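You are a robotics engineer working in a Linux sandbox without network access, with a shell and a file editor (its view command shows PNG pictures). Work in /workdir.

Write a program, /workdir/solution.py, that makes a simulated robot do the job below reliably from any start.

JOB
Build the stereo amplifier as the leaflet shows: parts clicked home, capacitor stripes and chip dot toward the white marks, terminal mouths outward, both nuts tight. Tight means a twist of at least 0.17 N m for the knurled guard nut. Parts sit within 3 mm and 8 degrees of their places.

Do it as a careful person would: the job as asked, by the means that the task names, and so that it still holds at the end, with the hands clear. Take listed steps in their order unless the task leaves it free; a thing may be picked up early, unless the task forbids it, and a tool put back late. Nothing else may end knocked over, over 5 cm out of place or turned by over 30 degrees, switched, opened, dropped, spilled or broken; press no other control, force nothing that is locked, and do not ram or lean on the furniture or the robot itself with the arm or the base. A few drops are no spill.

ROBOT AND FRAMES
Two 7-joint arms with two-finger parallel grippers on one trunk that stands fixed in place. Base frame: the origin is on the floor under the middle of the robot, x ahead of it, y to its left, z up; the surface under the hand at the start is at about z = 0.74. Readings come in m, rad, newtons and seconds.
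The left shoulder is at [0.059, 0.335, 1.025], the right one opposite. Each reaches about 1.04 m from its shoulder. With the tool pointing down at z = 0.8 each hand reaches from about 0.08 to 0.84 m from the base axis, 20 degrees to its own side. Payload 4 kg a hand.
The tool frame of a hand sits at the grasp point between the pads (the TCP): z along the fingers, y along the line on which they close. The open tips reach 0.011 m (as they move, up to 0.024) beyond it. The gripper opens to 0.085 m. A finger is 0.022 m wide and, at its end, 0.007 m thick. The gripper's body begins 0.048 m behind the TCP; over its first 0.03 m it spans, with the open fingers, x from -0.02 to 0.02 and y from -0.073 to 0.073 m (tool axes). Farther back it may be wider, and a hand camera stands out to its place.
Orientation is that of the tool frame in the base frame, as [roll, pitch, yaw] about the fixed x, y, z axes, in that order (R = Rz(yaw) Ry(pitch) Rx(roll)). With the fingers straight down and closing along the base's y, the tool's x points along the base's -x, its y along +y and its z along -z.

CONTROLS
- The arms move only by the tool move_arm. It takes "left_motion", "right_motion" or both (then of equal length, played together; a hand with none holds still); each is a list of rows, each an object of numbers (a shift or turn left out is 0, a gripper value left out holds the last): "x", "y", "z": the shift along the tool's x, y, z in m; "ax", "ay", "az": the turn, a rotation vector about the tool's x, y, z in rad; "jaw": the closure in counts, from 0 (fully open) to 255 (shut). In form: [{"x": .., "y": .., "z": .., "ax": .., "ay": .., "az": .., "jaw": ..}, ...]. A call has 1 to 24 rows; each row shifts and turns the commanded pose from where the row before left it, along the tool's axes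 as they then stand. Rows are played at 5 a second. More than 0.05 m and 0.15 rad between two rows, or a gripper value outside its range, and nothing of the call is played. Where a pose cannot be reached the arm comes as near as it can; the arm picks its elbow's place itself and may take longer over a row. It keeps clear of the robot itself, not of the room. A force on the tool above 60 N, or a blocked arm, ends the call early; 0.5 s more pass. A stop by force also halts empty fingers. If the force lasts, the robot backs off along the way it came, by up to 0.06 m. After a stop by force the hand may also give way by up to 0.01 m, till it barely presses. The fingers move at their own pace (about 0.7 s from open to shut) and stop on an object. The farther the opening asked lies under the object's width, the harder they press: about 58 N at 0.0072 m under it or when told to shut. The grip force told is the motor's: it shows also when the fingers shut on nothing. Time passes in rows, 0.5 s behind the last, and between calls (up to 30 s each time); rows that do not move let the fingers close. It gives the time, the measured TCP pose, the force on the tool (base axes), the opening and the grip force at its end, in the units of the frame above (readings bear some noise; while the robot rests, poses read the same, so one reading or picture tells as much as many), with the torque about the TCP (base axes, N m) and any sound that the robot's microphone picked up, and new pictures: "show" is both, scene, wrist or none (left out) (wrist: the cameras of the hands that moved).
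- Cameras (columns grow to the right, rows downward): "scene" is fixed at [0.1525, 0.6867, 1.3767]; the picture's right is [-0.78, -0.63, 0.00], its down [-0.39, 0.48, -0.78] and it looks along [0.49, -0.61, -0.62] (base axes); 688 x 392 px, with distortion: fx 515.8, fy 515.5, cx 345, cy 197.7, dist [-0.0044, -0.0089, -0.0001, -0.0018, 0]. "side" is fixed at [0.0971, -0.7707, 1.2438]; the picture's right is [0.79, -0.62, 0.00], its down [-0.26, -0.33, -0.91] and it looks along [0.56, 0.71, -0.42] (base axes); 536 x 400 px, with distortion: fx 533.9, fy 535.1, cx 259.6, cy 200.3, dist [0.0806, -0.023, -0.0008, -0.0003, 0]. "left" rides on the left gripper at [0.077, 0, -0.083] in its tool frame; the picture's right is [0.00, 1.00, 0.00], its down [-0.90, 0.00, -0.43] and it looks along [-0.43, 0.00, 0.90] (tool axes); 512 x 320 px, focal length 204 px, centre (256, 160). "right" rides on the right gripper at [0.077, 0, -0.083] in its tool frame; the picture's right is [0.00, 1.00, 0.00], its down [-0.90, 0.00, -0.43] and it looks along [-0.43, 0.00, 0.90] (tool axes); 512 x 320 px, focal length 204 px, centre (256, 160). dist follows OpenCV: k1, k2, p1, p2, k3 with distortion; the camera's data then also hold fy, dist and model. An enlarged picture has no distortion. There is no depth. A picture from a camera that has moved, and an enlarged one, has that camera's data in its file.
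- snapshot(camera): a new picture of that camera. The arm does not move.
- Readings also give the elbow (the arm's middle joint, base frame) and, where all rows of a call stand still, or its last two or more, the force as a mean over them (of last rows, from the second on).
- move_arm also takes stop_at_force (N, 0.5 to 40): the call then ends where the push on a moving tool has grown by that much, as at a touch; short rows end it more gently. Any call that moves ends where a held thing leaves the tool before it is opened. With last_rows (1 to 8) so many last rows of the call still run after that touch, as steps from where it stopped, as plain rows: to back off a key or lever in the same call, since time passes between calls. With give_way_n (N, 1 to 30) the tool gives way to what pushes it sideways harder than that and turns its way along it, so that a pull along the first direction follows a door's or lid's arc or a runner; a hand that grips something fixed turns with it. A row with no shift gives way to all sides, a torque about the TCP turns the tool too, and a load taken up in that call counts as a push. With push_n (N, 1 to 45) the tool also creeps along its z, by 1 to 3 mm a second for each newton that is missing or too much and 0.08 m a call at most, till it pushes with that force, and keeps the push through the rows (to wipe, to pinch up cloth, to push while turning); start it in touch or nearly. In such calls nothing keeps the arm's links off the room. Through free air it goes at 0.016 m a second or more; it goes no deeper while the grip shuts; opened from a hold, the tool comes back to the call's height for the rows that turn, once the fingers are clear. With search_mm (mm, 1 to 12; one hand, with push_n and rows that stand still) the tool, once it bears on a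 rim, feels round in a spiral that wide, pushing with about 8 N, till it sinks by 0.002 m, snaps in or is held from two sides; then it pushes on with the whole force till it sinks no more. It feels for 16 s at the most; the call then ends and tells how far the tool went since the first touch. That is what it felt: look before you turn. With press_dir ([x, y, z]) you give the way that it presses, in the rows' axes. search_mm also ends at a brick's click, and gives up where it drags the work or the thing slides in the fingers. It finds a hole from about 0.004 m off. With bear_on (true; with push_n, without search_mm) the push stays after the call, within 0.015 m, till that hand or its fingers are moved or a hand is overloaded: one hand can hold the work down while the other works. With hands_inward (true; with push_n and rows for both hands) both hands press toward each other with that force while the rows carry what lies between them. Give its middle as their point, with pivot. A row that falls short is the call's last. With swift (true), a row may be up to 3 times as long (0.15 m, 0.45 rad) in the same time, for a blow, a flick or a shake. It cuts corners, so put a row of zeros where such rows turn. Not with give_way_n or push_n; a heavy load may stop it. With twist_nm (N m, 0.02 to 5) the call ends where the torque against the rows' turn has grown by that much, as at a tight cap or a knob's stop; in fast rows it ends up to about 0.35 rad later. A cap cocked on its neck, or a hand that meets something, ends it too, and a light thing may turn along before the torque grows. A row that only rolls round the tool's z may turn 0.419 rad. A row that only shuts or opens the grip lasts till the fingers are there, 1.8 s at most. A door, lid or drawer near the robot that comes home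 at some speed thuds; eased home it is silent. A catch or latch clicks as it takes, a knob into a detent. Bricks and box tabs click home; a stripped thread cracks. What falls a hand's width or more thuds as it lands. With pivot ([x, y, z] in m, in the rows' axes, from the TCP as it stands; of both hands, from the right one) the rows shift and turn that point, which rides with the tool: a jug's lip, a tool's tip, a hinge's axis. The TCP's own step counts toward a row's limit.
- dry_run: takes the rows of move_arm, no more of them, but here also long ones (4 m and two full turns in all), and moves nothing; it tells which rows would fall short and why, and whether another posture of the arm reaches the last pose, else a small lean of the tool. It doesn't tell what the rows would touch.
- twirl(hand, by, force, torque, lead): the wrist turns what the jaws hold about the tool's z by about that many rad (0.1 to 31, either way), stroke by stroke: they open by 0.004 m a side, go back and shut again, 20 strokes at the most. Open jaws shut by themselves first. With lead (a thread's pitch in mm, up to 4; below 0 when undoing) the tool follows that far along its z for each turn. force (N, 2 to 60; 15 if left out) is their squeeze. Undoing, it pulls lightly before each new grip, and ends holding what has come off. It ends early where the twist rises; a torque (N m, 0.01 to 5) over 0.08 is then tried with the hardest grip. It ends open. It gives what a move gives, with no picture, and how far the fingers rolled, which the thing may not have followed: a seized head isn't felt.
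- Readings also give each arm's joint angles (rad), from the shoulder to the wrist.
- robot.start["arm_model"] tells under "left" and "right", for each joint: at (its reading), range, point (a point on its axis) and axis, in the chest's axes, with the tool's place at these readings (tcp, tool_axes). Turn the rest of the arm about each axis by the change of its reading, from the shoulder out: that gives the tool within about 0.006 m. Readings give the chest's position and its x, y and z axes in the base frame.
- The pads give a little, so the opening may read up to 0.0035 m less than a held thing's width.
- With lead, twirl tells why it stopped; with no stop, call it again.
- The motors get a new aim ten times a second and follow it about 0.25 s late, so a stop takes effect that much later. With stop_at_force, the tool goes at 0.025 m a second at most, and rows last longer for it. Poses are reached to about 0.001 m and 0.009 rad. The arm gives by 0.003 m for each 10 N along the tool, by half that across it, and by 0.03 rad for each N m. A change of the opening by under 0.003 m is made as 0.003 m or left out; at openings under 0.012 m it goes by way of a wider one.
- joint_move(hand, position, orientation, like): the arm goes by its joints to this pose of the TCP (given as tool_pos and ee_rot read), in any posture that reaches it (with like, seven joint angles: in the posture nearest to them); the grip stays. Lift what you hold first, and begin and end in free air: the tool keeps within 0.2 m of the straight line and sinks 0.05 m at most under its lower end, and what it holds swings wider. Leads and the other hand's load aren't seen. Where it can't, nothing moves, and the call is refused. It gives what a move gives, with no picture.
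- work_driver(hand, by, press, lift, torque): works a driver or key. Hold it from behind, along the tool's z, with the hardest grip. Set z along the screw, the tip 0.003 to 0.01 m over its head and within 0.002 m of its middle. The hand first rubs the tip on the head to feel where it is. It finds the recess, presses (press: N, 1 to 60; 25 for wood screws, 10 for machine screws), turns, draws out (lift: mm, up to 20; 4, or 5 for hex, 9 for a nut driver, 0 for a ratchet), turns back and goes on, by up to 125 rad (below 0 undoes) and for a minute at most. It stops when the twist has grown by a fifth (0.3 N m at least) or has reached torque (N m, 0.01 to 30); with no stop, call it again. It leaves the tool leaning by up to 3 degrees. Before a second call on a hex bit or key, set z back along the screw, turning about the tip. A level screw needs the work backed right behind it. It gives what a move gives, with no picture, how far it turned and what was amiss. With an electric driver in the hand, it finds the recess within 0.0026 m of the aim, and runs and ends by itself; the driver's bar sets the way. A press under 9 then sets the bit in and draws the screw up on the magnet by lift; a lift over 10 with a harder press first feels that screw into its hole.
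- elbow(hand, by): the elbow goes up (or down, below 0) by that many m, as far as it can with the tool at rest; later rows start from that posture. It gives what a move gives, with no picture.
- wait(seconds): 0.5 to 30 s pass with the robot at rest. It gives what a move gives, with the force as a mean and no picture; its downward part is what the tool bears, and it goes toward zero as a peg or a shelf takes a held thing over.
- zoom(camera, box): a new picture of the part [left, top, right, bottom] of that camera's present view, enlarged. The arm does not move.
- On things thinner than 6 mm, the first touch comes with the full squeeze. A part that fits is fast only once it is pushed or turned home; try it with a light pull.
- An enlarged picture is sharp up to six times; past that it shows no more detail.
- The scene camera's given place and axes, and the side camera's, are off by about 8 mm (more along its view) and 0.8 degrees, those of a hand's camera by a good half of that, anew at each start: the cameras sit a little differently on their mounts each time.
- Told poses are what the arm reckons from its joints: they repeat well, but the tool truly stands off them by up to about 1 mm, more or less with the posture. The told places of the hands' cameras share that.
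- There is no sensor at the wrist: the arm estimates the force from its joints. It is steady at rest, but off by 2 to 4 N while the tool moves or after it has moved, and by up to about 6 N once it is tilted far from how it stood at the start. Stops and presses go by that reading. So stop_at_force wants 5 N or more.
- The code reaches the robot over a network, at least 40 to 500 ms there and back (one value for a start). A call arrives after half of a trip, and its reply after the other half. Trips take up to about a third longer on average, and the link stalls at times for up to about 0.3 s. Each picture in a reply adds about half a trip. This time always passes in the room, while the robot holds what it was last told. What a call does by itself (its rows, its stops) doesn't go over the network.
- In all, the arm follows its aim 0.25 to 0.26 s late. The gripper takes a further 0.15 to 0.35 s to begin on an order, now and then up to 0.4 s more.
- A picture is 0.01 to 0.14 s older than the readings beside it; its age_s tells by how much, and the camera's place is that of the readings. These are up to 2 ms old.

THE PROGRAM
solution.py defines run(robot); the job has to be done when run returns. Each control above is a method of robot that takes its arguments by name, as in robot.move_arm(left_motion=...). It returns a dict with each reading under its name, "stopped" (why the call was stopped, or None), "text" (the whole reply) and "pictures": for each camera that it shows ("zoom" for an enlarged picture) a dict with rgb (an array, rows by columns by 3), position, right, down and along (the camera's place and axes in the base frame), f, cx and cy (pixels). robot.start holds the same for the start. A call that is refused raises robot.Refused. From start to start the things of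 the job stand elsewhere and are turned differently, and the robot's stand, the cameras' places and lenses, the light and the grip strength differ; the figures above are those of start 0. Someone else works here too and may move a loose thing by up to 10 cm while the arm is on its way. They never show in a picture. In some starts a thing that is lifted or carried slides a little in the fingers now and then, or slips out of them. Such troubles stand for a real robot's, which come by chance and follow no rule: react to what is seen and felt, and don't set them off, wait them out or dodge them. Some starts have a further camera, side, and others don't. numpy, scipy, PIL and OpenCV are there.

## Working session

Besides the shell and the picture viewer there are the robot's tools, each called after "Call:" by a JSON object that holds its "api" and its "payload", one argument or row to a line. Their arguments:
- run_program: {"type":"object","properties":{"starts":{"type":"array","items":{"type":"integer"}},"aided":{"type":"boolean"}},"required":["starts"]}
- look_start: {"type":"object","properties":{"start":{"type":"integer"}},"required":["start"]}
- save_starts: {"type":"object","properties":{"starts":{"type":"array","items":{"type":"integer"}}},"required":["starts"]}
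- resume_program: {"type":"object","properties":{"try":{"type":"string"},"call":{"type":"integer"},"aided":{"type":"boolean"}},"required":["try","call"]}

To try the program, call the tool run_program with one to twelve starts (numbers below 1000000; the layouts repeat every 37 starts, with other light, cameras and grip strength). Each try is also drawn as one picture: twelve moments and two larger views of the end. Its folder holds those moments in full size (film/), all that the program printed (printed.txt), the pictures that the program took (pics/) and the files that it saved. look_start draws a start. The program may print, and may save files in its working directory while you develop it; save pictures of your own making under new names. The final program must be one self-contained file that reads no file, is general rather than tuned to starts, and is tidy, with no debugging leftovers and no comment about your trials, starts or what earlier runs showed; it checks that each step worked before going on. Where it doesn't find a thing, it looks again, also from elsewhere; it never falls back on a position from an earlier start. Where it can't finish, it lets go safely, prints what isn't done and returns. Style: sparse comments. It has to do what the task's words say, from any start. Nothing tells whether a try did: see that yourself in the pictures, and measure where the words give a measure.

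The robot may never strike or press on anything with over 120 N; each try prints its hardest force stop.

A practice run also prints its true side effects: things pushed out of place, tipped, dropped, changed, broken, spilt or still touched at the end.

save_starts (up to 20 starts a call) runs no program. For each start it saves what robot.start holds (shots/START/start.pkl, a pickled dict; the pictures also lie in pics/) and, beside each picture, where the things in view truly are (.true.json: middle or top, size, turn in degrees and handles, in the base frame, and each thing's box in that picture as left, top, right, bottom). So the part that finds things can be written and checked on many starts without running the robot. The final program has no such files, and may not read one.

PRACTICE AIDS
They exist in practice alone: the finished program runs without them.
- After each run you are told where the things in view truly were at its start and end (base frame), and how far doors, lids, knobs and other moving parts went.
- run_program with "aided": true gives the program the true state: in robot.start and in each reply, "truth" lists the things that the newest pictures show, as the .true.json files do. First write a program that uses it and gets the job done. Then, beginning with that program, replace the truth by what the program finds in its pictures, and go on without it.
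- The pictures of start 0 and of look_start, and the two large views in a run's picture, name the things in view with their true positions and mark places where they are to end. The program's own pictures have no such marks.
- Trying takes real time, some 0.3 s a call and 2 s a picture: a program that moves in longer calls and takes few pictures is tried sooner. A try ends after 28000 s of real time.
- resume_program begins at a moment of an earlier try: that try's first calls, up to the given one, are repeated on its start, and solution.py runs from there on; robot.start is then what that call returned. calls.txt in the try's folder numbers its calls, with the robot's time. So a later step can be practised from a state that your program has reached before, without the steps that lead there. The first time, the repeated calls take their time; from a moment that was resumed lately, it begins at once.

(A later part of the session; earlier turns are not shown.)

```bash
cd /workdir; cat src/h_workshop.py src/i_grasps.py
```

```text
# ---------------------------------------------------------------- looking about

def attitudes(leans, ways):
    """Turns of the tool: straight down, and leaning by some degrees in so many ways."""
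    leans = [np.eye(3)] + [turn(heading(2 * np.pi * k / ways) * lean * DEG) for lean in leans for k in range(ways)]
    return np.array([lean @ spin(yaw * DEG) @ DOWN for lean in leans for yaw in range(0, 360, 15)])


ATTITUDES, FINE_ATTITUDES = attitudes((14, 28, 42), 8), attitudes((14, 28, 42, 54), 24)
SLANTS = [EZ] + [heading(a * DEG, 22 * DEG) for a in (180, 90, 270)]


class Workshop:
    """Both arms and what they know of the bench, in the board's frame."""

    def __init__(self, robot):
        self.robot = robot
        self.arms = [Arm(robot, hand) for hand in HANDS]
        self.active = None
        self.board, self.leaflet = HERE, frame(p=[0.2, 0.046, TABLE])
        self.bench = bare_bench(self.leaflet)
        self.clutter, self.cleared = np.zeros((2, *Relief.SIZE), np.uint8)
        self.things, self.references = [], []
        self.wary = True

    def relief(self, without=(), bare=False):
        """What the hands must keep clear of; while the bench isn't known, they keep high."""
        relief = Relief(np.maximum(self.bench.heights, 0.09) if self.wary and not bare else self.bench.heights)
        relief.add(CHASSIS, self.board).add(BOARD, self.board)
        for thing in self.things:
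            if thing not in without:
                thing.add_to(relief)
        return relief

    def park(self, arm):
        if arm.twist() > 1:
            arm.unwind(self.relief())
        arm.withdraw((0.27, 0.22, -0.02), self.relief())

    def take_turn(self, arm):
        """One arm works at a time; the other waits aside."""
        if self.active is not arm:
            self.park(self.arms[arm is self.arms[0]])
            self.active = arm

    def look(self, point, distance, width, dislike, arms=None, sights=(0, 17, 34)):
        """A picture of the point. dislike rates directions from the point to the camera."""
        relief, options = self.relief(), []
        screens = self.relief([t for t in self.things if not t.kind or np.linalg.norm(t.spot - point) < 0.025], bare=True)
        for sight, arm in itertools.product(sights, arms or self.arms):
            back = ATTITUDES @ heading(0, np.pi - sight * DEG)
            poses = frame(ATTITUDES, point + back * distance - ATTITUDES @ CAMERA[:3, 3])
            strain = arm.strain(poses)
            hidden = ~screens.lets_see(point, point + back * distance)
            cost = (dislike(back) + 6 * np.maximum(strain - 0.25, 0) + 1.5 * np.arccos(-ATTITUDES[:, 2, 2].clip(-1, 1))
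                    + 0.25 * np.abs(arm.posture(poses)[2] - arm.joints[6]) + 1.5 * (arm is not self.active) + 12 * hidden)
            options += [(cost[k], arm, poses[k]) for k in np.flatnonzero(strain < 0.9)]
        failures = 0
        for _, arm, pose in sorted(options, key=lambda option: option[0]):
            if relief.passes(pose, WIDE):
                self.take_turn(arm)
                try:
                    arm.travel(pose, relief, opening=WIDE)
                except OutOfReach:
                    failures += 1
                    if failures < 6:
                        continue
                    raise
                arm.rest()
                return arm.photo(point, width)
        raise OutOfReach("no place to look from")

    def look_down(self, point, slant=EZ, distance=0.3, width=0.44):
        return self.look(point, distance, width, lambda back: -25 * back @ slant, sights=(14,))

    def find_board(self):
        """Sets both arms' frames roughly on the board."""
        level = 0.74 - TABLE
        for attempt in range(4):
            views = [arm.photo() for arm in self.arms]
            patches = [blue_patch(view, level) for view in views]
            found = [pose for pose, sides in patches if np.abs(sides / MM - BOARD_SIZE).max() < 30]
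            if found:
                for arm in self.arms:
                    arm.agree(frame(p=-np.mean(found, 0)[:3, 3]))
                return views
            for arm in self.arms:
                spot = [0.42 + 0.05 * attempt, arm.side * (0.16 + 0.06 * attempt), 1.05]
                arm.follow(line(arm.aim, frame(DOWN, spot)))
        raise Stuck("the board isn't to be seen")

    def calibrate(self, arm):
        """Finds how the camera sits on the hand, and sets the arm's frame on the board."""
        self.take_turn(arm)
        arm.grip(0.04)
        arm.rest()
        finger_view = arm.photo(apply(arm.tool, [0, 0, 0.003]), 0.095)
        fingers = fit_fingers(finger_view, arm.camera)
        arm.mount = inverse(finger_view.told) @ finger_view.tool @ inverse(fingers.pose) @ finger_view.pose
        sightings = []
        for yaw, x, y in ((0, 0, 35), (0, 0, -35), (90, 0, 0), (180, 0, 0), (45, 0, 0), (135, 0, 0), (20, -20, 0)):
            around = heading(np.pi + arm.side * yaw * DEG, 17 * DEG)
            spot = np.array([x, y, 0]) * MM
            view = self.look(spot, 0.27, 0.42 if 40 < yaw < 140 else 0.36, lambda back: -150 * back @ around, [arm], (17,))
            seen = fit_board(view, sightings[-1][1].pose if sightings else blue_patch(view, 0)[0])
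            log('cal', arm.hand, yaw, seen.support); keep(view, f'cal_{arm.hand}_{len(sightings)}')
            if seen.support > 0.6:
                sightings.append((view, seen))
            if len(sightings) == 4:
                arm.mount, board, misses = solve_mount(sightings, finger_view, fingers, arm.mount)
                log('mount', fingers.support, gap(HERE, arm.mount) / np.repeat([MM, DEG], 3), 'board', gap(HERE, board) / np.repeat([MM, DEG], 3), misses.round(1))
                keep(finger_view, f'fin_{arm.hand}')
                return arm.agree(inverse(board))
        raise Trouble(f"the {arm.hand} camera couldn't be set on the board")

    def note_fixtures(self, views):
        """Finds the leaflet in the first views, and keeps pictures of the bare chassis."""
        seen = fit_leaflet(views)
        log('leaflet', seen.support, gap(HERE, seen.pose) / np.repeat([MM, DEG], 3))
        if seen.support > 0.5:
            self.leaflet = seen.pose
            self.bench = bare_bench(self.leaflet)
        spots = np.array([[0.04, -0.01, 0], [0.04, 0.11, 0]])
        self.references = [(spot, self.look_down(spot)) for spot in spots]
        for _, view in self.references: keep(view, 'ref')

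    def find_board_again(self):
        built = [thing for thing in self.things if thing.place is not None]
        for slant in SLANTS:
            self.wary = True
            guess, sides = blue_patch(self.look_down(self.board[:3, 3], slant, 0.34, 0.56), 0)
            guess = guess @ frame(p=EX * (BOARD_SIZE[0] * MM - sides[0]) / 2)  # the guard plate may hide its far side
            view = self.look_down(guess[:3, 3], slant, 0.27, 0.38)
            view.screens += [(thing.kind.shape, guess @ thing.place) for thing in built]
            seen = fit_board(view, guess)
            log('REFIND', keep(view, 'refind'), sides * 1e3, seen.support, gap(HERE, guess) / np.repeat([MM, DEG], 3), gap(HERE, seen.pose) / np.repeat([MM, DEG], 3))
            if seen.support > 0.55:
                board = frame(turn_onto(seen.pose[:3, 2], EZ) @ seen.pose[:3, :3], seen.pose[:3, 3] * [1, 1, 0])
                if np.abs(apply(board, BOARD_RIM.hull) - apply(self.board, BOARD_RIM.hull)).max() > 1.5 * MM:
                    self.board = board
                for thing in built:
                    thing.see(thing.kind, self.board @ thing.place)
                self.wary = False
                return
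        raise Stuck("the board isn't to be found again")

    def parts(self):
        parts = [(t.kind.shape, t.pose) for t in self.things if t.kind]
        return parts + [(shape, lifted(pose, -0.017)) for shape, pose in parts if shape.radius > 0.1]

    def known(self):
        return [(HOLDERS, HERE), (CHASSIS, self.board), (BOARD, self.board), (LEAFLET, self.leaflet), *self.parts()]

    def survey(self, slant, near=None):
        """Looks over the bench from above, or only near a point; gives the pictures."""
        x, y = np.meshgrid(np.arange(-0.3, 0.35, 0.01), np.arange(-0.52, 0.6, 0.01), indexing="ij")
        cells, views = np.stack([x, y, 0 * x + MAT + 0.006], -1), []
        unseen = np.abs((x - 0.01) / 0.33) ** 2.5 + np.abs((y - 0.03) / 0.53) ** 2.5 < 1
        if near is not None:
            unseen = np.hypot(x - near[0], y - near[1]) < 0.13
        unseen &= self.relief(bare=True).height(cells, 8) < MAT + MM
        for side in (y < 0, y >= 0)[::1 if self.active is self.arms[1] else -1]:
            while True:
                gain = cv2.GaussianBlur((unseen & side).astype(np.float32), (0, 0), 6, borderType=cv2.BORDER_CONSTANT)
                nearby = np.linalg.norm(cells - self.active.tool[:3, 3], axis=2)
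                i, j = np.unravel_index((gain * (unseen & side) / (0.6 + nearby)).argmax(), gain.shape)
                if gain[i, j] < 0.02 or not unseen[i, j]:
                    break
                unseen[max(i - 2, 0):i + 3, max(j - 2, 0):j + 3] = False
                with contextlib.suppress(OutOfReach):
                    views.append(self.look_down(cells[i, j], slant))
                    log('sv', cells[i, j], float(gain[i, j]), keep(views[-1], 'sv'))
                    self.note_patches(views[-1], odd_patches(views[-1], self.known()))
                    unseen[unseen] = ~views[-1].shows(cells[unseen], 14, self.known())
        self.wary = False
        return views

    def search_chassis(self):
        """Takes the first pictures of the chassis again, to see what has come to lie on it."""
        for spot, before in self.references:
            arm = self.arms[HANDS.index(before.hand)]
            self.take_turn(arm)
            with contextlib.suppress(OutOfReach):
                arm.travel(self.board @ before.tool, self.relief(), opening=WIDE)
                arm.rest()
                view = arm.photo(apply(self.board, spot), 0.44)
                for patch in changed_patches(view, before, self.board, self.parts()):
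                    log('changed', keep(view, 'again') if 0 else '', patch.points.mean(0) * 1e3, patch.width, patch.length, float(patch.tint))
                    self.note_thing(patch, 2.6 - 4 * min(patch.tint, 0.4) + (patch.width < 13))
                keep(view, 'again')

    def note_patches(self, view, patches):
        for patch in patches:
            spot = patch.points.mean(0)
            if patch.width > 65 and patch.tint > 0.3 or patch.cut and abs(spot[1] - 0.04) > 0.485 and patch.length > 60:
                self.note_clutter(patch.points)
            else:
                self.note_thing(patch, patch.cut + 2 * (patch.width < 19) + angle(view.pose[:3, 3] - spot, EZ))

    def note_thing(self, patch, doubt):
        thing = Thing(patch.points.mean(0), cv2.convexHull(patch.points[:, :2].astype(np.float32))[:, 0], doubt)
        twins = [t for t in self.things if not t.kind and np.linalg.norm((t.spot - thing.spot)[:2]) < 0.02]
        if patch.length < 120 and all(doubt < twin.doubt for twin in twins):
            self.things = [t for t in self.things if t not in twins] + [thing]

    def look_closely(self, point, earlier, width=0.115):
        """A slanting close view, from another side than the earlier ones."""
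        sides = [unit((view.pose[:3, 3] - point)[:2]) for view in earlier]

        def dislike(back):
            alike = sum(3 * np.maximum(unit(back[:, :2]) @ side + 0.4, 0) ** 2 for side in sides)
            return ((np.arccos(back[:, 2]) - 36 * DEG) / (11 * DEG)) ** 2 + alike

        return self.look(point, 0.2, width, dislike)

    def note_clutter(self, points, there=True):
        """Large things such as cloths are taken for steep heaps. Where a part has been recognised there is none."""
        cells = self.bench.cells(points)
        if there:
            self.clutter[cells[:, 0], cells[:, 1]] = 1
            self.clutter = cv2.morphologyEx(self.clutter, cv2.MORPH_CLOSE, np.ones((9, 9)))
        else:
            self.cleared |= cv2.dilate(cv2.fillConvexPoly(0 * self.cleared, cv2.convexHull(cells[:, ::-1].copy()), 1), disc(13))
        if there or (self.clutter & self.cleared).any():
            self.clutter &= 1 - self.cleared
            depth = cv2.distanceTransform(self.clutter, cv2.DIST_L2, 3) * MM
            heap = np.where(depth > 0, TABLE + np.minimum(0.025 + 2 * depth, 0.115), TABLE)
            self.bench = Relief(np.maximum(bare_bench(self.leaflet).heights, heap).astype(np.float32))

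    def missing(self):
        return [kind for kind in KIT if sum(thing.kind is kind for thing in self.things) < len(kind.places)]

    def loose(self, kinds=KIT):
        return [thing for thing in self.things if thing.kind in kinds and thing.place is None]

    def screens(self, near, without=None):
        """The board, the chassis and the parts that may hide something near a point."""
        parts = [t for t in self.things if t.kind and t is not without and np.linalg.norm(t.spot - near) < 0.13]
        return [(BOARD, self.board), (CHASSIS, self.board)] + [(t.kind.shape, t.pose) for t in parts]

    def guesses(self, views, spot, tilted):
        floors = floors_round(spot, self.relief([thing for thing in self.things if thing.place is None], bare=True))
        found = recognise(views, spot, floors, [kind for kind in self.missing() if kind is not PLATE], tilted, self.screens(spot))
        spots = np.array([thing.spot for thing in self.things if thing.kind] + [EZ])
        return [g for g in found if np.linalg.norm(spots - apply(g.pose, g.kind.shape.middle), axis=1).min() > 0.01]

    def examine(self, thing):
        """Looks at a thing from several sides; it stays on the list only if it is a missing part."""
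        views, spot = [], thing.spot
        try:
            while len(views) < 4:
                views.append(self.look_closely(spot, views))
                guesses = self.guesses(views, spot, False)
                if len(views) > 1 and not (guesses and convincing(guesses[0])):
                    guesses = sorted(guesses + self.guesses(views, spot, True), key=lambda guess: -guess.merit)
                best = guesses[0] if guesses else Guess(None, None, 0, -1)
                log('exam', spot * 1e3, keep(views[-1], 'close'), best.kind and best.kind.name, best.support, best.merit, guesses and lead(guesses))
                if len(views) > 1 and convincing(best) and lead(guesses) > (15, 10, 4)[len(views) - 2]:
                    self.note_clutter(apply(best.pose, best.kind.shape.hull), False)
                    return thing.see(best.kind, best.pose)
                if len(views) > 1 and best.merit < (0, 15, 15)[len(views) - 2]:
                    break
                if convincing(best):
                    spot = apply(best.pose, best.kind.shape.middle)
        except OutOfReach:
            pass
        self.things.remove(thing)

    def examine_all(self, done):
        """Examines things, the likeliest and nearest first, till no part is missing; done collects their spots."""
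        while set(self.missing()) - {PLATE} and not all(thing.kind for thing in self.things):
            spots = np.array([thing.spot for thing in self.things if thing.kind] + [EZ])
            thing = min((thing for thing in self.things if not thing.kind),
                        key=lambda t: max(t.doubt, 0.9) + 1.5 * np.linalg.norm(t.spot - self.active.tool[:3, 3])
                        + 4 * (np.linalg.norm((spots - t.spot)[:, :2], axis=1).min() < 0.03))
            if any(np.linalg.norm(thing.spot - spot) < 0.008 for spot in done):
                self.things.remove(thing)
            else:
                done.append(thing.spot)
                self.examine(thing)
        self.things = [thing for thing in self.things if thing.kind]

    def find_plate(self, slant, near):
        """The guard plate is too long for a close look. It comes on rails behind the board."""
        spots = [(0.135, 0.046), (0.05, 0.3), (0.05, -0.22), (-0.17, 0.2), (-0.17, -0.12)] if near is None else [near[:2]]
        for spot in spots:
            with contextlib.suppress(OutOfReach):
                pose, sides = orange_patch(self.look_down(np.r_[spot, -0.01], slant, 0.33, 0.6), -0.01)
                log('orange', pose[:3, 3] * 1e3, sides * 1e3)
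                if sides[1] > 0.13:
                    across = pose[:3, 0] * np.sign(pose[0, 0] or 1)
                    views = [self.look_down(pose[:3, 3], unit(EZ - lean * across), 0.28, 0.4) for lean in (-0.1, 0.55)]
                    seen = fit_plate(views)
                    log('plate', seen.support, gap(HERE, seen.pose) / np.repeat([MM, DEG], 3), [keep(view, 'plate') for view in views])
                    if seen.support > 0.6:
                        return self.things.append(Thing(None).see(PLATE, seen.pose))

    def gather(self, kinds, slants, near=None):
        """Searches till no part of these kinds is missing; all over the bench, or only near a point."""
        for slant in slants:
            if PLATE in kinds and PLATE in self.missing():
                self.find_plate(slant, near)
            if not set(kinds) & set(self.missing()) - {PLATE}:
                continue
            log('search', [k.name for k in self.missing()], near)
            first, done = self.wary, []
            views = self.survey(slant, near)
            self.examine_all(done)
            by_chassis = near is None or np.linalg.norm(near - apply(self.board, CHASSIS.middle)) < 0.3
            if set(kinds) & set(self.missing()) and by_chassis and not first:
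                self.search_chassis()
                self.examine_all(done)
            if self.missing():
                for view in views:
                    self.note_patches(view, odd_patches(view, self.known()))
                self.examine_all(done)


# ---------------------------------------------------------------- how to hold a part

SLACK = 7 * MM
Grasps = namedtuple("Grasps", "turns widths spots costs")
Move = namedtuple("Move", "cost arm grasp hold width start end")


@functools.lru_cache(None)
def grasps_of(kind):
    """Ways to hold a kind: the tool's turns in the part's frame, and for each some places of the TCP with their costs."""
    rows = []
    for side, tilt in itertools.product(kind.sides, np.arange(0, 360, 10) * DEG):
        size, closing = np.r_[side.section, side.top - side.bottom], np.eye(3)[side.axis]
        middle = EZ * (side.top + side.bottom) / 2
        patch = np.stack(np.meshgrid(*(np.linspace(-s, s, int(s / 0.4) + 1) for s in size * (1 - closing) / 2)), -1).reshape(-1, 3)
        ahead = turn(closing * tilt) @ (EX if side.axis == 2 else -EZ)
        across = np.cross(closing, ahead)
        x, z = patch @ across, patch @ ahead
        steps = np.arange(-8, 9) * max(1.5, np.ptp(x) / 16) if kind.folds or abs(ahead[2]) < 0.999 else np.zeros(17)
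        offset, depth = (a.ravel() for a in np.meshgrid(steps, z.min() + np.arange(3, 24) * (1 if np.ptp(z) > 14 else 0.7)))
        inset = np.minimum(FINGER / MM - np.abs(x - offset[:, None]), depth[:, None] - z)
        touch = np.clip(inset, 0, 1)
        touch /= touch.sum(1, keepdims=True) + 1e-9
        spread = np.sqrt(np.maximum(touch @ (x * x + z * z) - (touch @ x) ** 2 - (touch @ z) ** 2, 1e-3))
        tips = middle + offset[:, None] * across + depth[:, None] * ahead
        costs = (7 / spread + 5 / inset.max(1).clip(0.01, 8) + 0.04 * np.abs(touch @ x - offset) + 0.03 * np.abs(touch @ x)
                 + 0.05 * np.maximum(depth - z.min() - 14, 0))
        lowest = tips[:, 2] - FINGER / MM * abs(across[2]) - 38 * max(ahead[2], 0)
        costs[(costs > 11) | (lowest < side.floor) | (depth - (kind.shape.hull / MM - middle).dot(ahead).min() > 36)] = np.inf
        width = size[side.axis] * MM
        for sense in (1, -1):
            rows.append((np.c_[sense * across, sense * closing, ahead], width, tips * MM - ahead * tip_depth(width), costs))
    return Grasps(*(np.array(column) for column in zip(*rows)))


class Stand:
    """What it costs each arm to use each grasp on a part that stands in one of some poses.

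    shunned lists arms with the tool poses in which they had trouble.
    """

    def __init__(self, arms, kind, poses, relief, shunned, lean=65 * DEG, lean_cost=1.0):
        grasps = self.grasps = grasps_of(kind)
        self.arms, self.poses = arms, poses
        self.costs = np.full((len(arms), *grasps.costs.shape), np.inf, np.float32)
        self.choice = np.zeros(self.costs.shape, np.uint8)
        for k, pose in enumerate(poses):
            tools = pose @ frame(grasps.turns, grasps.spots.mean(1))
            leans, skews = np.arccos(-tools[:, 2, 2].clip(-1, 1)), np.abs(tools[:, 2, 1])
            strains = np.array([np.maximum(arm.strain(tools), arm.strain(shifted(tools, EZ * 0.05))) for arm in arms])
            efforts = 5 * np.maximum(strains - 0.3, 0) ** 2 + 0.3 * strains + lean_cost * leans ** 2 + 2 * skews
            for arm, tool in shunned:
                near = np.linalg.norm(tools[:, :3, 3] - tool[:3, 3], axis=1) < 0.035
                efforts[arms.index(arm)] += 2.5 * near * ((tools[:, :3, :3] * tool[:3, :3]).sum((1, 2)) > 2.8)
            efforts[(strains > 0.92) | (leans > lean + 0.01) | (skews > 0.6)] = np.inf
            for g in np.flatnonzero(np.isfinite(efforts).any(0)):
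                worth = np.isfinite(grasps.costs[g]) & (efforts[:, g, None] < self.costs[:, g]).any(0)
                worth[worth] = relief.admits(tools[g, :3, :3], apply(pose, grasps.spots[g, worth]), grasps.widths[g] + SLACK)
                better = worth & (efforts[:, g, None] < self.costs[:, g])
                self.costs[:, g] = np.where(better, efforts[:, g, None], self.costs[:, g])
                self.choice[:, g][better] = k
        self.usable = np.isfinite(self.costs).any((0, 2))

    def move_to(self, other):
        """The best way to take the part from here to there."""
        shared = np.flatnonzero(self.usable & other.usable)
        if not len(shared):
            return Move(np.inf, *[None] * 6)
        costs = self.costs[:, shared] + other.costs[:, shared] + self.grasps.costs[shared]
        a, g, m = np.unravel_index(costs.argmin(), costs.shape)
        cost, g = costs[a, g, m], shared[g]
        return Move(cost, self.arms[a], (a, g), frame(self.grasps.turns[g], self.grasps.spots[g, m]), self.grasps.widths[g],
                    self.poses[self.choice[a, g, m]], other.poses[other.choice[a, g, m]])


def views_of(kind, pose):
    """The poses that tell the same of a part; a round one is first spun till its x is level."""
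    if not kind.folds:
        pose = pose @ frame(spin(np.arctan2(-pose[2, 0], pose[2, 1])))
        return pose @ kind.twins[::2 if abs(pose[2, 2]) > 0.8 else 12]
    return pose @ kind.twins


def resting(kind, R, spot):
    return frame(R, spot - [*(R @ kind.shape.middle)[:2], (kind.shape.hull @ R[2]).min()])


def free_spots(arms, relief, near):
    """Level places with room round them to put a part down on, the best first."""
    x, y = np.meshgrid(np.arange(-0.26, 0.13, 0.01), np.arange(-0.42, 0.45, 0.01), indexing="ij")
    spots = np.stack([x, y, 0 * x], -1).reshape(-1, 3)
    spots[:, 2] = relief.height(spots)
    ring = heading(np.arange(16) * np.pi / 8, np.full(16, np.pi / 2)).T
    level = (np.abs(relief.height(spots[:, None] + 0.035 * ring) - spots[:, 2:]).max(1) < MM) & (spots[:, 2] < MAT + MM)
    spots = spots[level & (relief.height(spots, 30) < spots[:, 2] + MM)]
    crowding = sum(np.mean(relief.height(spots[:, None] + r * ring, 14) > spots[:, 2:] + 0.01, 1) for r in (0.05, 0.075, 0.1))
    spans = np.array([np.abs(np.linalg.norm((spots - arm.shoulder)[:, :2], axis=1) - 0.53) for arm in arms])
    costs = 1.5 * crowding + 8 * spans.min(0) + 5 * spans.max(0) + np.linalg.norm(spots - near, axis=1)
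    while np.isfinite(costs).any():
        spot = spots[costs.argmin()]
        costs[np.linalg.norm(spots - spot, axis=1) < 0.09] = np.inf
        yield spot


def plan(arms, kind, pose, place, relief, shunned):
    """The next move toward the place, if any, and whether it ends there or on the bench, for a new grasp."""
    detour = 3.5
    here = Stand(arms, kind, views_of(kind, pose), relief, shunned)
    there = Stand(arms, kind, views_of(kind, lifted(place, kind.short)), relief, shunned, kind.lean, 3.0)
    direct = here.move_to(there)
    best, total = direct, direct.cost
    rests = kind.turns(kind.ups, 30 * DEG) if here.usable.any() and there.usable.any() else []
    for k, spot in enumerate(free_spots(arms, relief, pose[:3, 3]) if rests else ()):
        if total < 2 * grasps_of(kind).costs.min() + detour + 2 + 6 * k or k > 3:
            break
        stages = [Stand(arms, kind, views_of(kind, resting(kind, R, spot)), relief, shunned) for R in rests]
        onward = np.array([stage.move_to(there).cost for stage in stages])
        moves = [here.move_to(stage) for stage in stages]
        for stage, move, rest in zip(stages, moves, onward):
            if np.isfinite(move.cost) and not np.isfinite(rest):
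                rest = detour + min([stage.move_to(stages[j]).cost + onward[j] for j in np.argsort(onward)[:12]])
            if move.cost + detour + rest < total:
                best, total = move, move.cost + detour + rest
    return (best if np.isfinite(total) else None), best is direct


def pressing_poses(arms, top, relief, shift=0 * EZ):
    """Arms, and poses in which their shut finger tips touch the top of a part and can go on by the shift; the best first."""
    corners = np.c_[oblong(22, 14) * MM, np.full(4, tip_depth(SHUT))] @ np.swapaxes(FINE_ATTITUDES, 1, 2)
    lowest = corners[..., 2:] < corners[..., 2:].min(1, keepdims=True) + 0.5 * MM
    poses = frame(FINE_ATTITUDES, top - (corners * lowest).sum(1) / lowest.sum(1))
    options = []
    for arm in arms:
        strain = np.maximum(arm.strain(poses), arm.strain(shifted(poses, shift)))
        costs = strain.clip(0.3) + 4 * np.arccos(-poses[:, 2, 2].clip(-1, 1)) + 0.05 * np.abs(arm.posture(poses)[2] - arm.joints[6])
        options += [(costs[k] + 0.2 * (arm is not arms[0]), arm, poses[k]) for k in np.flatnonzero(strain < 0.9)]
    for _, arm, pose in sorted(options, key=lambda option: option[0]):
        if relief.admits(pose[:3, :3], pose[:3, 3] - EZ * 2 * MM + np.outer((0, 0.5, 1), shift), SHUT).all():
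            yield arm, pose


def ways_out(kind, pose, relief):
    """Shifts that take a part into the open and toward the board without meeting anything, the best first."""
    hull, ring = apply(pose, kind.shape.hull), heading(np.arange(24) * np.pi / 12, np.full(24, np.pi / 2)).T

    def cost(shift):
        met = (relief.height(hull + shift * np.linspace(0.2, 1, 8)[:, None, None]) > hull[:, 2] + MM).mean()
        round_it = relief.height(hull.mean(0) + shift + ring * np.array([0.025, 0.045, 0.07])[:, None, None])
        return met + np.clip(round_it - hull[:, 2].min(), 0, 0.03).mean() + 0.04 * np.linalg.norm(hull.mean(0) + shift + 0.1 * EX)

    return sorted([*ring * 0.04, *ring[::2] * 0.07], key=cost)
```

```bash
cd /workdir; cat src/j_assembly.py; cat dev/t_log.py dev/t_exp.py
```

```text
# ---------------------------------------------------------------- taking a part and putting it in

class Errand:
    """One move of one part by one hand. held is the part's pose in the tool's frame."""

    def __init__(self, shop, thing, move):
        self.shop, self.thing, self.move = shop, thing, move
        self.arm, self.kind, self.held = move.arm, thing.kind, inverse(move.hold)
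        self.opening, self.window = move.width + SLACK, min(0.075 + 2.2 * thing.kind.shape.radius, 0.4)
        self.taken = self.carrying = False
        self.snaps = shop.snaps()

    def middle(self):
        return apply(self.arm.tool @ self.held, self.kind.shape.middle)

    def clicked(self):
        return self.shop.snaps() > self.snaps

    def sight(self, pose):
        """The part's pose as the hand above it sees it, and the way from it to the camera."""
        kind, spot = self.kind, self.thing.spot
        self.arm.rest()
        view, screens, best = self.arm.photo(spot, self.window), self.shop.screens(spot, self.thing), None
        for shift in [0 * EZ] + [4 * MM * heading(a * DEG) for a in range(0, 360, 60)]:
            prior = held_loosely(shifted(pose, shift), np.eye(3), (3, 3, 0.25), (0.3, 0.3, 4))
            seen = rated([view], kind, prior[0], (3, 2, 1, 0.6, 0.5), prior, screens)
            best = seen if best is None or seen.merit > best.merit else best
            if convincing(best) and best.support > 0.78:
                break
        view.held, view.name = pose, kind.name
        log('sight', keep(view, 'sight'), best.support, best.merit, (best.pose[:3, 3] - pose[:3, 3]) * 1e3, gap(pose, best.pose)[3:] / DEG)
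        if best.support < (0.62 if best.merit > 5 else 0.8):
            raise Gone(f"the {kind.name} isn't where it was")
        return kind.twin_near(best.pose, pose), view.pose[:3, 3] - spot

    def reach_round(self, pose, ray):
        """Lowers the fingers beside the part. Where they come near the ground, they feel for it and so correct the pose."""
        arm, move = self.arm, self.move
        fingers = apply(move.start @ move.hold, hand_points(round(self.opening / MM))[0])
        room, grasp = self.shop.relief([self.thing]).room(fingers, 0), pose @ move.hold
        depth = room + 2.5 * MM if room < 3 * MM else 0
        arm.settle(lifted(grasp, 0.03), 0.8 * MM)
        if arm.feel_down(grasp[2, 3] - depth, 7) > depth + 3 * MM:
            raise Blocked(f"the fingers met something beside the {self.kind.name}")
        log('down', room * 1e3, (arm.tool[:3, 3] - grasp[:3, 3]) * 1e3, arm.force)
        if depth:
            arm.follow([lifted(arm.aim, grasp[2, 3] - depth - arm.aim[2, 3])] * 2)
            ground = arm.tool[2, 3] - grasp[2, 3] + room
            log('ground', ground * 1e3, arm.force)
            if ground > -1.5 * MM:
                return shifted(pose, ray / ray[2] * ground)
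        return pose

    def pick(self):
        shop, arm, move, middle = self.shop, self.arm, self.move, self.kind.shape.middle
        shop.take_turn(arm)
        pose = lifted(move.start, 0.4 * self.thing.error)
        arm.travel(lifted(pose @ move.hold, 0.05), shop.relief(), opening=self.opening, onward=0.053)
        pose, ray = self.sight(pose)
        pose = self.reach_round(pose, ray)
        arm.settle(pose @ move.hold, 0.5 * MM)
        self.held = shifted(self.held, (apply(inverse(arm.tool) @ pose, middle) - apply(self.held, middle)) * [1, 0, 1])
        arm.grip(move.width - 9 * MM)
        log('grip', arm.opening * 1e3, move.width * 1e3, arm.force, gap(pose @ move.hold, arm.tool)[:3] * 1e3, arm.reply[arm.hand + '_grasp_force'])
        if not -3.6 * MM < arm.opening - move.width < 1.6 * MM:
            raise Gone(f"the fingers didn't close on the {self.kind.name} as they should")
        arm.holding, self.taken, self.carrying = arm.opening, True, True
        arm.rise(0.045)
        arm.rest()
        self.see_hold(arm.photo(self.middle(), self.window), ray)

    def see_hold(self, view, ray=None):
        """Measures how the part sits between the pads. It may have slid down or swung since it was last seen.

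        Just after the pick it may also be off along the ray on which it was sighted, or have rolled between the pads.
        """
        kind, pose, closing = self.kind, view.tool @ self.held, view.tool[:3, 1]
        middle, fits = apply(pose, kind.shape.middle), []
        screens = self.shop.screens(middle, self.thing)
        starts = [(-EZ, 0, 0, 0.15)] if ray is None else [(ray, far, 0, 0.6) for far in (0, -2, 2)]
        starts += [(-EZ, far, 0, 1.5) for far in (2, 4, 6.5, 9)]
        starts += [(-EZ, far, swing, 0.3 + 0.4 * far) for far in (0, 3) for swing in (-8, 8, -17, 17)]
        for way, far, swing, play in starts:
            way, Q = unit(way - closing * (way @ closing)), turn(closing * swing * DEG)
            start = frame(Q, middle - Q @ middle + way * far * MM) @ pose
            _, stiff = held_loosely(start, np.c_[np.cross(closing, way), closing, way], (0.12 if ray is None else 0.25, 0.25, play),
                                    (0.3, 2 if swing else 0.4, 0.3))
            loose = [1, 1, 1, 1, 1, 0.08 if ray is not None and kind is CAPACITOR else 1]
            seen = fit([view], kind.shape, start, (2, 1.2, 0.8, 0.5), (start, stiff * np.outer(loose, loose)), screens)
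            fits.append((seen.support - 0.06 * bool(fits) * (way[2] < 0 or 0.3) - 0.004 * (abs(far) + abs(swing)), seen.pose))
            if fits[0][0] > 0.8:
                break
        new = inverse(view.tool) @ kind.twin_near(max(fits, key=lambda f: f[0])[1], pose)
        view.held, view.name = self.held, kind.name
        log('hand', keep(view, 'hand'), fits[0][0], max(f[0] for f in fits), int(np.argmax([f[0] for f in fits])), (apply(new, kind.shape.middle) - apply(self.held, kind.shape.middle)) * 1e3, (self.held[:3, :3] @ gap(self.held, new)[3:] / DEG)[1], self.arm.opening * 1e3)
        self.held = new

    def carry(self, pose, height):
        """Brings the part so high over a pose."""
        shape = self.kind.shape
        load = apply(self.held, np.vstack([shape.hull[::3], shape.edge[::8]]))
        self.arm.travel(lifted(pose, height) @ inverse(self.held), self.shop.relief([self.thing]), load, onward=height + 0.004)
        self.arm.rest()

    def let_go(self, pose):
        self.arm.grip(self.opening)
        self.thing.see(self.kind, pose)
        self.carrying = False
        self.arm.rise(0.05)

    def put_down(self, pose):
        arm = self.arm
        self.carry(pose, 0.03)
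        self.see_hold(arm.photo(self.middle(), self.window))
        goal = pose @ inverse(self.held)
        arm.follow(line(arm.aim, lifted(goal, 0.025)))
        height = arm.feel_down(goal[2, 3] - 4 * MM) - 4 * MM
        log('put', (arm.tool[:3, 3] - goal[:3, 3]) * 1e3, arm.force)
        if height > 6 * MM and pose is not self.move.start:
            raise Blocked(f"something lies where the {self.kind.name} was to be put down")
        self.let_go(arm.tool @ self.held)

    def see_board(self, view, screens):
        """The board's pose as this view has it, with the arm's error in that posture."""
        board, best = self.shop.board, None
        ring = [view.pose[:3, :3] @ heading(a * DEG) for a in range(0, 360, 60)]
        for shift in [0 * EZ] + [way * far * MM for far in (2.5, 5) for way in ring]:
            start = shifted(board, shift)
            seen = fit([view], BOARD, start, (2.5, 1.5, 0.8, 0.5), (start, stiffness(MM, 0.1 * DEG)), screens[2:])
            best = seen if best is None or seen.support > best.support + 0.01 else best
            if best.support > 0.72:
                break
        point = view.onto_level(view.size / 2, 0)
        log('board', best.support, len(best.matches[0][0].points), (apply(best.pose @ inverse(board), point) - point) * 1e3, gap(board, best.pose)[3:] / DEG, np.linalg.norm(shift) * 1e3)
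        if best.support < 0.5:
            raise Shifted("the board isn't where it was")
        return best.pose

    def line_up(self, seat, rim):
        """Brings the part over its seat; gives the tool's pose for when it is home."""
        self.carry(self.shop.board @ seat, rim + 0.009)
        middle = self.middle()
        view = self.arm.photo(middle - EZ * (rim / 2 + 0.008), self.window + 0.04 + rim)
        self.see_hold(view)
        board = self.see_board(view, self.shop.screens(middle, self.thing) + [(self.kind.shape, view.tool @ self.held)])
        return board @ seat @ inverse(self.held)

    def insert(self, place):
        """Sets the part into its place as far as the fingers' hold can push it; gives how high it then stood."""
        arm, kind = self.arm, self.kind
        seat = kind.twin_near(place, inverse(self.shop.board) @ self.move.end)
        rim = kind.rim - place[2, 3]
        entered = rim - max(1.2 * MM, rim / 4)
        for attempt, twist in enumerate(np.array([0, 0.9, -0.9]) * MM / kind.shape.radius):
            goal, strayed = self.line_up(seat @ frame(spin(twist)), rim), False
            arm.settle(lifted(goal, rim + 2.5 * MM))
            height = arm.feel_down(goal[2, 3] - 4 * MM) - 4 * MM
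            log('touch', (arm.tool[:3, 3] - goal[:3, 3]) * 1e3, 'rim', rim * 1e3, arm.force)
            sunk = height < entered
            if height > (entered if kind.push or kind is NUT else 2.5 * MM) and not self.clicked():
                found = "two sides" in arm.push(10, search_mm=3)["text"]
                arm.ease_off()
                height = arm.feel_down(goal[2, 3] - 4 * MM) - 4 * MM
                strayed = np.linalg.norm((arm.tool - goal)[:2, 3]) > 5 * MM
                sunk = height < entered or (found or attempt == 2) and not strayed and height < rim + MM < 6 * MM
                log('searched', sunk, (arm.tool[:3, 3] - goal[:3, 3]) * 1e3)
            if kind.push and (sunk or not strayed) and not self.clicked():
                arm.push(min(kind.push, 14))
                if kind.push > 14 and not self.clicked():
                    arm.push(kind.push)
                arm.ease_off()
            log('pushed', self.clicked(), (arm.tool[:3, 3] - goal[:3, 3]) * 1e3)
            if (sunk and (kind is not NUT or self.screw(attempt == 2))) or self.clicked():
                self.let_go(self.shop.board @ seat)
                return height
            arm.rise(goal[2, 3] + rim + 0.009 - arm.tool[2, 3])
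        raise Trouble(f"the {kind.name} doesn't go in")

    def screw(self, for_good):
        """Turns the nut down till it is tight. One that jams early or doesn't take is undone, to be set on anew."""
        arm, turned = self.arm, 0.0
        arm.push(6)
        for _ in range(6):
            turned += arm.twirl(25)
            if "torque" in (arm.reply["stopped"] or ""):
                break
        else:
            turned = 0.0
        if turned > 22:
            return True
        if for_good:
            self.shop.doubts.append("a nut didn't come tight")
            return True
        for _ in range(6):
            if arm.twirl(-25) == 0 or arm.opening < self.move.width + 2 * MM:
                break
        if abs(arm.opening - self.move.width) > 3.6 * MM:
            raise Gone("the nut didn't come off in the hand")
        arm.holding = arm.opening
        return False

    def inspect(self, place):
        """Looks whether the part stands in its place, from a second side if in doubt; gives how high it stands."""
        shop, kind, seat = self.shop, self.kind, self.shop.board @ place
        spot, window, views = apply(seat, kind.shape.middle), self.window + 0.04, []
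        while len(views) < 2:
            if views or shop.active.opening < 5 * MM:
                views.append(shop.look_closely(spot, views, window))
            else:
                shop.active.rest()
                views.append(shop.active.photo(spot, window))
            views[-1].correct(shop.board @ inverse(self.see_board(views[-1], shop.screens(spot))))
            seen = guess_in_place(views, kind, seat, shop.screens(spot, self.thing))
            aside, tilt = np.linalg.norm((seen.pose - seat)[:2, 3]), np.linalg.norm(gap(seat, seen.pose)[3:])
            straight = aside < 1.5 * MM + 0.004 * tilt and tilt < kind.wobble
            views[-1].held, views[-1].name = seen.pose, kind.name
            log('seated', keep(views[-1], 'seated'), seen.support, seen.merit, (seen.pose - seat)[:3, 3] * 1e3, gap(seat, seen.pose)[3:] / DEG, straight)
            if straight and seen.support > 0.68:
                break
        if seen.support < 0.42:
            raise Gone(f"the {kind.name} isn't to be seen in its place")
        if not straight and seen.support > 0.55:
            self.thing.see(kind, seen.pose)
            raise Trouble(f"the {kind.name} sits askew")
        return (seen.pose - seat)[2, 3]

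    def press_home(self, place):
        """Presses on the part's top with shut fingers; tells whether it is home."""
        kind = self.kind
        arm, pose = self.shop.poise(apply(self.shop.board @ place, EZ * kind.shape.high[2]), self.thing)
        arm.feel_down(pose[2, 3] - 3 * MM)
        log('press', arm.hand, (arm.tool[:3, 3] - pose[:3, 3]) * 1e3)
        for force in (20, 33, 45) if kind.push else (10,):
            if not self.clicked():
                arm.push(force)
        if kind.push and not self.clicked():
            arm.play([lifted(arm.aim, -k * MM) for k in (1, 2, 3, 4, 4, 4)])
            log('  extra', arm.force, extra(arm.reply))
        arm.ease_off()
        height = arm.tool[2, 3] - pose[2, 3]
        log('pressed', self.clicked(), (arm.tool[:3, 3] - pose[:3, 3]) * 1e3)
        arm.rise(0.04)
        return self.clicked() if kind.push else height < 2.5 * MM

    def build_in(self, place):
        """Tells whether the part is home."""
        height = self.insert(place)
        if self.clicked() or self.kind is NUT:
            return True
        self.inspect(place)
        if self.kind is SLEEVE or not self.kind.push and height < 2.5 * MM or self.press_home(place):
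            return True
        height = self.inspect(place)
        self.thing.see(self.kind, lifted(self.shop.board @ place, height))
        return False


# ---------------------------------------------------------------- the whole job

def persist(step, *arguments):
    for _ in range(2):
        with contextlib.suppress(Trouble):
            return step(*arguments)
        log('TROUBLE in', step.__name__)
    return step(*arguments)


class Assembly(Workshop):

    def __init__(self, robot):
        super().__init__(robot)
        self.errand = self.thing = None
        self.shunned, self.doubts = [], []

    def snaps(self):
        return sum(arm.snaps for arm in self.arms)

    def poise(self, top, thing, shift=0 * EZ):
        """Brings shut fingers over the top of a part; gives the arm and the pose in which they touch it."""
        arms = sorted(self.arms, key=lambda arm: arm is not self.active)
        for arm, pose in itertools.islice(pressing_poses(arms, top, self.relief([thing]), shift), 0, 24, 4):
            self.take_turn(arm)
            with contextlib.suppress(OutOfReach):
                arm.travel(lifted(pose, 0.03), self.relief(), opening=SHUT, onward=0.035)
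                arm.settle(lifted(pose, 0.012), 0.6 * MM)
                return arm, pose
        raise OutOfReach(f"the fingers can't get at the {thing.kind.name}")

    def draw_out(self, thing, place):
        """Draws a part that no grasp fits into the open, under the finger tips."""
        kind, relief = thing.kind, self.relief([thing])
        top = np.r_[thing.spot[:2], apply(thing.pose, kind.shape.hull)[:, 2].max()]
        shifts = ways_out(kind, thing.true_pose, relief)[:16]
        helpful = (s for s in shifts if plan(self.arms, kind, shifted(thing.true_pose, s), place, relief, self.shunned)[0])
        for shift in itertools.chain(helpful, shifts):
            with contextlib.suppress(OutOfReach):
                log('DRAG', thing.kind.name, thing.spot * 1e3, shift * 1e3)
                arm, pose = self.poise(top, thing, shift)
                arm.feel_down(pose[2, 3] - 8 * MM)
                arm.push(6, shift)
                arm.ease_off()
                raise Gone(f"the {kind.name} has been drawn out")
        raise Gone(f"the fingers can't get at the {kind.name}")

    def next_move(self, kind, place):
        """Plans an errand for a loose part of the kind; tells whether it ends in the place."""
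        self.gather([kind], SLANTS)
        things = sorted(self.loose([kind]), key=lambda thing: np.linalg.norm(thing.spot - self.active.tool[:3, 3]))
        if not things:
            raise Stuck(f"no {kind.name} is to be found")
        for self.thing in things:
            move, last = plan(self.arms, kind, self.thing.true_pose, self.board @ place, self.relief([self.thing]), self.shunned)
            if move:
                log('== PLAN', kind.name, move.arm.hand, *(round(float(np.sign(T[2, 0]) * angle(T[:3, 2], -EZ) / DEG)) for T in (move.start @ move.hold, move.end @ move.hold)), float(move.cost), last, self.thing.spot * 1e3, move.end[:3, 3] * 1e3)
                self.errand = Errand(self, self.thing, move)
                return last
        self.draw_out(self.thing, self.board @ place)

    def recover(self, trouble):
        """Frees the hand, and looks again at what the trouble has put in doubt."""
        arm, errand, thing = self.active, self.errand, self.thing
        arm.give_way()
        near = thing.spot if thing and isinstance(trouble, Gone) and not (errand and errand.carrying) else arm.tool[:3, 3]
        if errand and (arm.holding or not errand.taken):
            self.shunned.append((errand.arm, (errand.move.end if errand.taken else errand.move.start) @ errand.move.hold))
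        if arm.holding:
            arm.rise(0.03)
            errand.put_down(errand.move.start)
        elif arm.tool[2, 3] < 0.12:
            arm.grip(max(arm.opening, errand.opening if errand else 0))
            arm.rise(0.05)
        lost = [thing] if isinstance(trouble, Gone) or errand and errand.carrying else []
        if isinstance(trouble, Blocked):
            lost += [t for t in self.loose() if np.linalg.norm((t.spot - near)[:2]) < 0.12]
        self.things = [t for t in self.things if t.kind and t not in lost]
        self.errand = self.thing = None
        if isinstance(trouble, (Shifted, Blocked)):
            self.find_board_again()
        self.gather([t.kind for t in lost if t], SLANTS[:2], near)

    def build_in(self, kind, place):
        """Works at one part till it is home."""
        trouble, unheard = None, 0
        for _ in range(20):
            try:
                if trouble:
                    self.recover(trouble)
                trouble = self.errand = self.thing = None
                last = self.next_move(kind, place)
                self.errand.pick()
                if not last:
                    self.errand.put_down(self.errand.move.end)
                    continue
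                home = self.errand.build_in(place)
                unheard += not home
                if home or unheard > 2:
                    self.doubts += [f"the {kind.name} may not be fully home"] * (not home)
                    self.thing.place, self.shunned = place, []
                    return
            except Trouble as error:
                log('TROUBLE', type(error).__name__, error, self.active.tool[:3, 3] * 1e3)
                trouble = error
        raise Stuck(f"the {kind.name} couldn't be put in: {trouble}")

    def prepare(self):
        views = self.find_board()
        for arm, view in zip(self.arms, views):
            persist(self.calibrate, arm)
            view.told = arm.agreed @ view.told
            arm.placed(view)
        persist(self.note_fixtures, views)
        persist(self.gather, KIT, SLANTS[:2])

    def clear_off(self):
        """Sets down what a hand still holds, and takes both hands away."""
        for arm in self.arms:
            with contextlib.suppress(Trouble):
                if arm.holding:
                    arm.feel_down(TABLE)
                    arm.grip(arm.opening + SLACK)
                if arm.tool[2, 3] < 0.12:
                    arm.rise(0.05)
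            with contextlib.suppress(Trouble):
                self.park(arm)


def run(robot):
    assembly = Assembly(robot)
    steps = [(kind, place) for kind in KIT for place in kind.places]
    try:
        assembly.prepare()
        while steps:
            assembly.build_in(*steps[0])
            steps.pop(0)
    except (Stuck, Trouble, robot.Refused) as reason:
        print(f"Stopped: {reason}. Not put in:", ", ".join(kind.name for kind, _ in steps))
    for doubt in assembly.doubts:
        print("Not done for sure:", doubt)
    assembly.clear_off()


import pickle, time, collections, traceback, resource
np.set_printoptions(precision=1, suppress=True, linewidth=220)
_n = collections.Counter(); _t0 = time.time(); _calls = [0]
def log(*a):
    with open('log.txt', 'a') as f: print(f'[{time.time()-_t0:.0f}]', *(f'{x:.2f}' if isinstance(x, float) else x for x in a), file=f)
def _vd(v): return {k: x for k, x in v.__dict__.items() if k in ('rgb','f','centre','size','told','pose','hand','opening','tool','held','name')}
def keep(v, n):
    _n[n] += 1; n = f'{n}_{_n[n]:03d}'
    pickle.dump(_vd(v), open(n + '.pkl', 'wb')); return n
def extra(reply):
    return ' | '.join(l for l in reply['text'].split('\n') if not re.match(r'\s*(left_|right_|time_s|chest|(left|right) joints allow)', l))[:400].replace('the force on the tool changed by as much as was asked; the commanded pose now lies on the row\'s line, as far along as the tool got', 'touch')
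def checkpoint(w, name):
    d = dict(things=[{**t.__dict__, 'kind': t.kind.name} for t in w.things if t.kind], leaflet=w.leaflet, board=w.board, clutter=np.packbits(w.clutter), active=w.active.hand,
             references=[(s, _vd(v)) for s, v in w.references] if name == 'p0' else None,
             arms=[{k: v for k, v in a.__dict__.items() if k not in ('robot', 'reply')} for a in w.arms])
    pickle.dump(d, open(name + '.ck', 'wb')); log('CKPT', name, 'time', w.active.reply['time_s'], 'cpu', time.process_time(), 'MB', resource.getrusage(0).ru_maxrss // 1024)
def restore(robot, path):
    d = pickle.load(open(path, 'rb')); w = Assembly.__new__(Assembly); w.robot = robot; w.arms = []
    for s in d['arms']:
        a = Arm.__new__(Arm); a.__dict__.update(s); a.robot = robot; w.arms.append(a)
    w.active = w.arms[HANDS.index(d['active'])]; w.leaflet = d['leaflet']; w.board = d['board']; w.bench = bare_bench(w.leaflet); w.wary = False
    w.cleared = np.zeros(Relief.SIZE, np.uint8); w.clutter = np.unpackbits(d['clutter'])[:Relief.SIZE.prod()].reshape(Relief.SIZE); w.note_clutter(NOTHING)
    w.things, w.references, w.shunned, w.doubts, w.errand, w.thing = [], [], [], [], None, None
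    for s, vd in pickle.load(open(re.sub(r'p\d+\.ck', 'p0.ck', path), 'rb'))['references']:
        v = View.__new__(View); v.__dict__.update(vd); v.screens = [(hand_screen(v.opening), v.tool)]; w.references.append((s, v))
    for s in d['things']:
        t = Thing(None); t.__dict__.update(s); t.kind = [k for k in KIT if k.name == s['kind']][0]; w.things.append(t)
    for a in w.arms: a.rest()
    return w
def build(w, skip=0, stop=99):
    todo = [(k, p) for k in KIT for p in k.places]
    for n, (kind, place) in list(enumerate(todo))[skip:stop]:
        w.build_in(kind, place); checkpoint(w, f'p{n + 1}')
def finish(w):
    log('DOUBTS', w.doubts); print('doubts', w.doubts); w.clear_off(); log('END')

def run(robot):
    w = Assembly(robot)
    try:
        w.prepare(); checkpoint(w, 'p0')
        build(w)
    except Exception:
        log('CRASH', traceback.format_exc()); print(traceback.format_exc()[-200:])
    finish(w)
```

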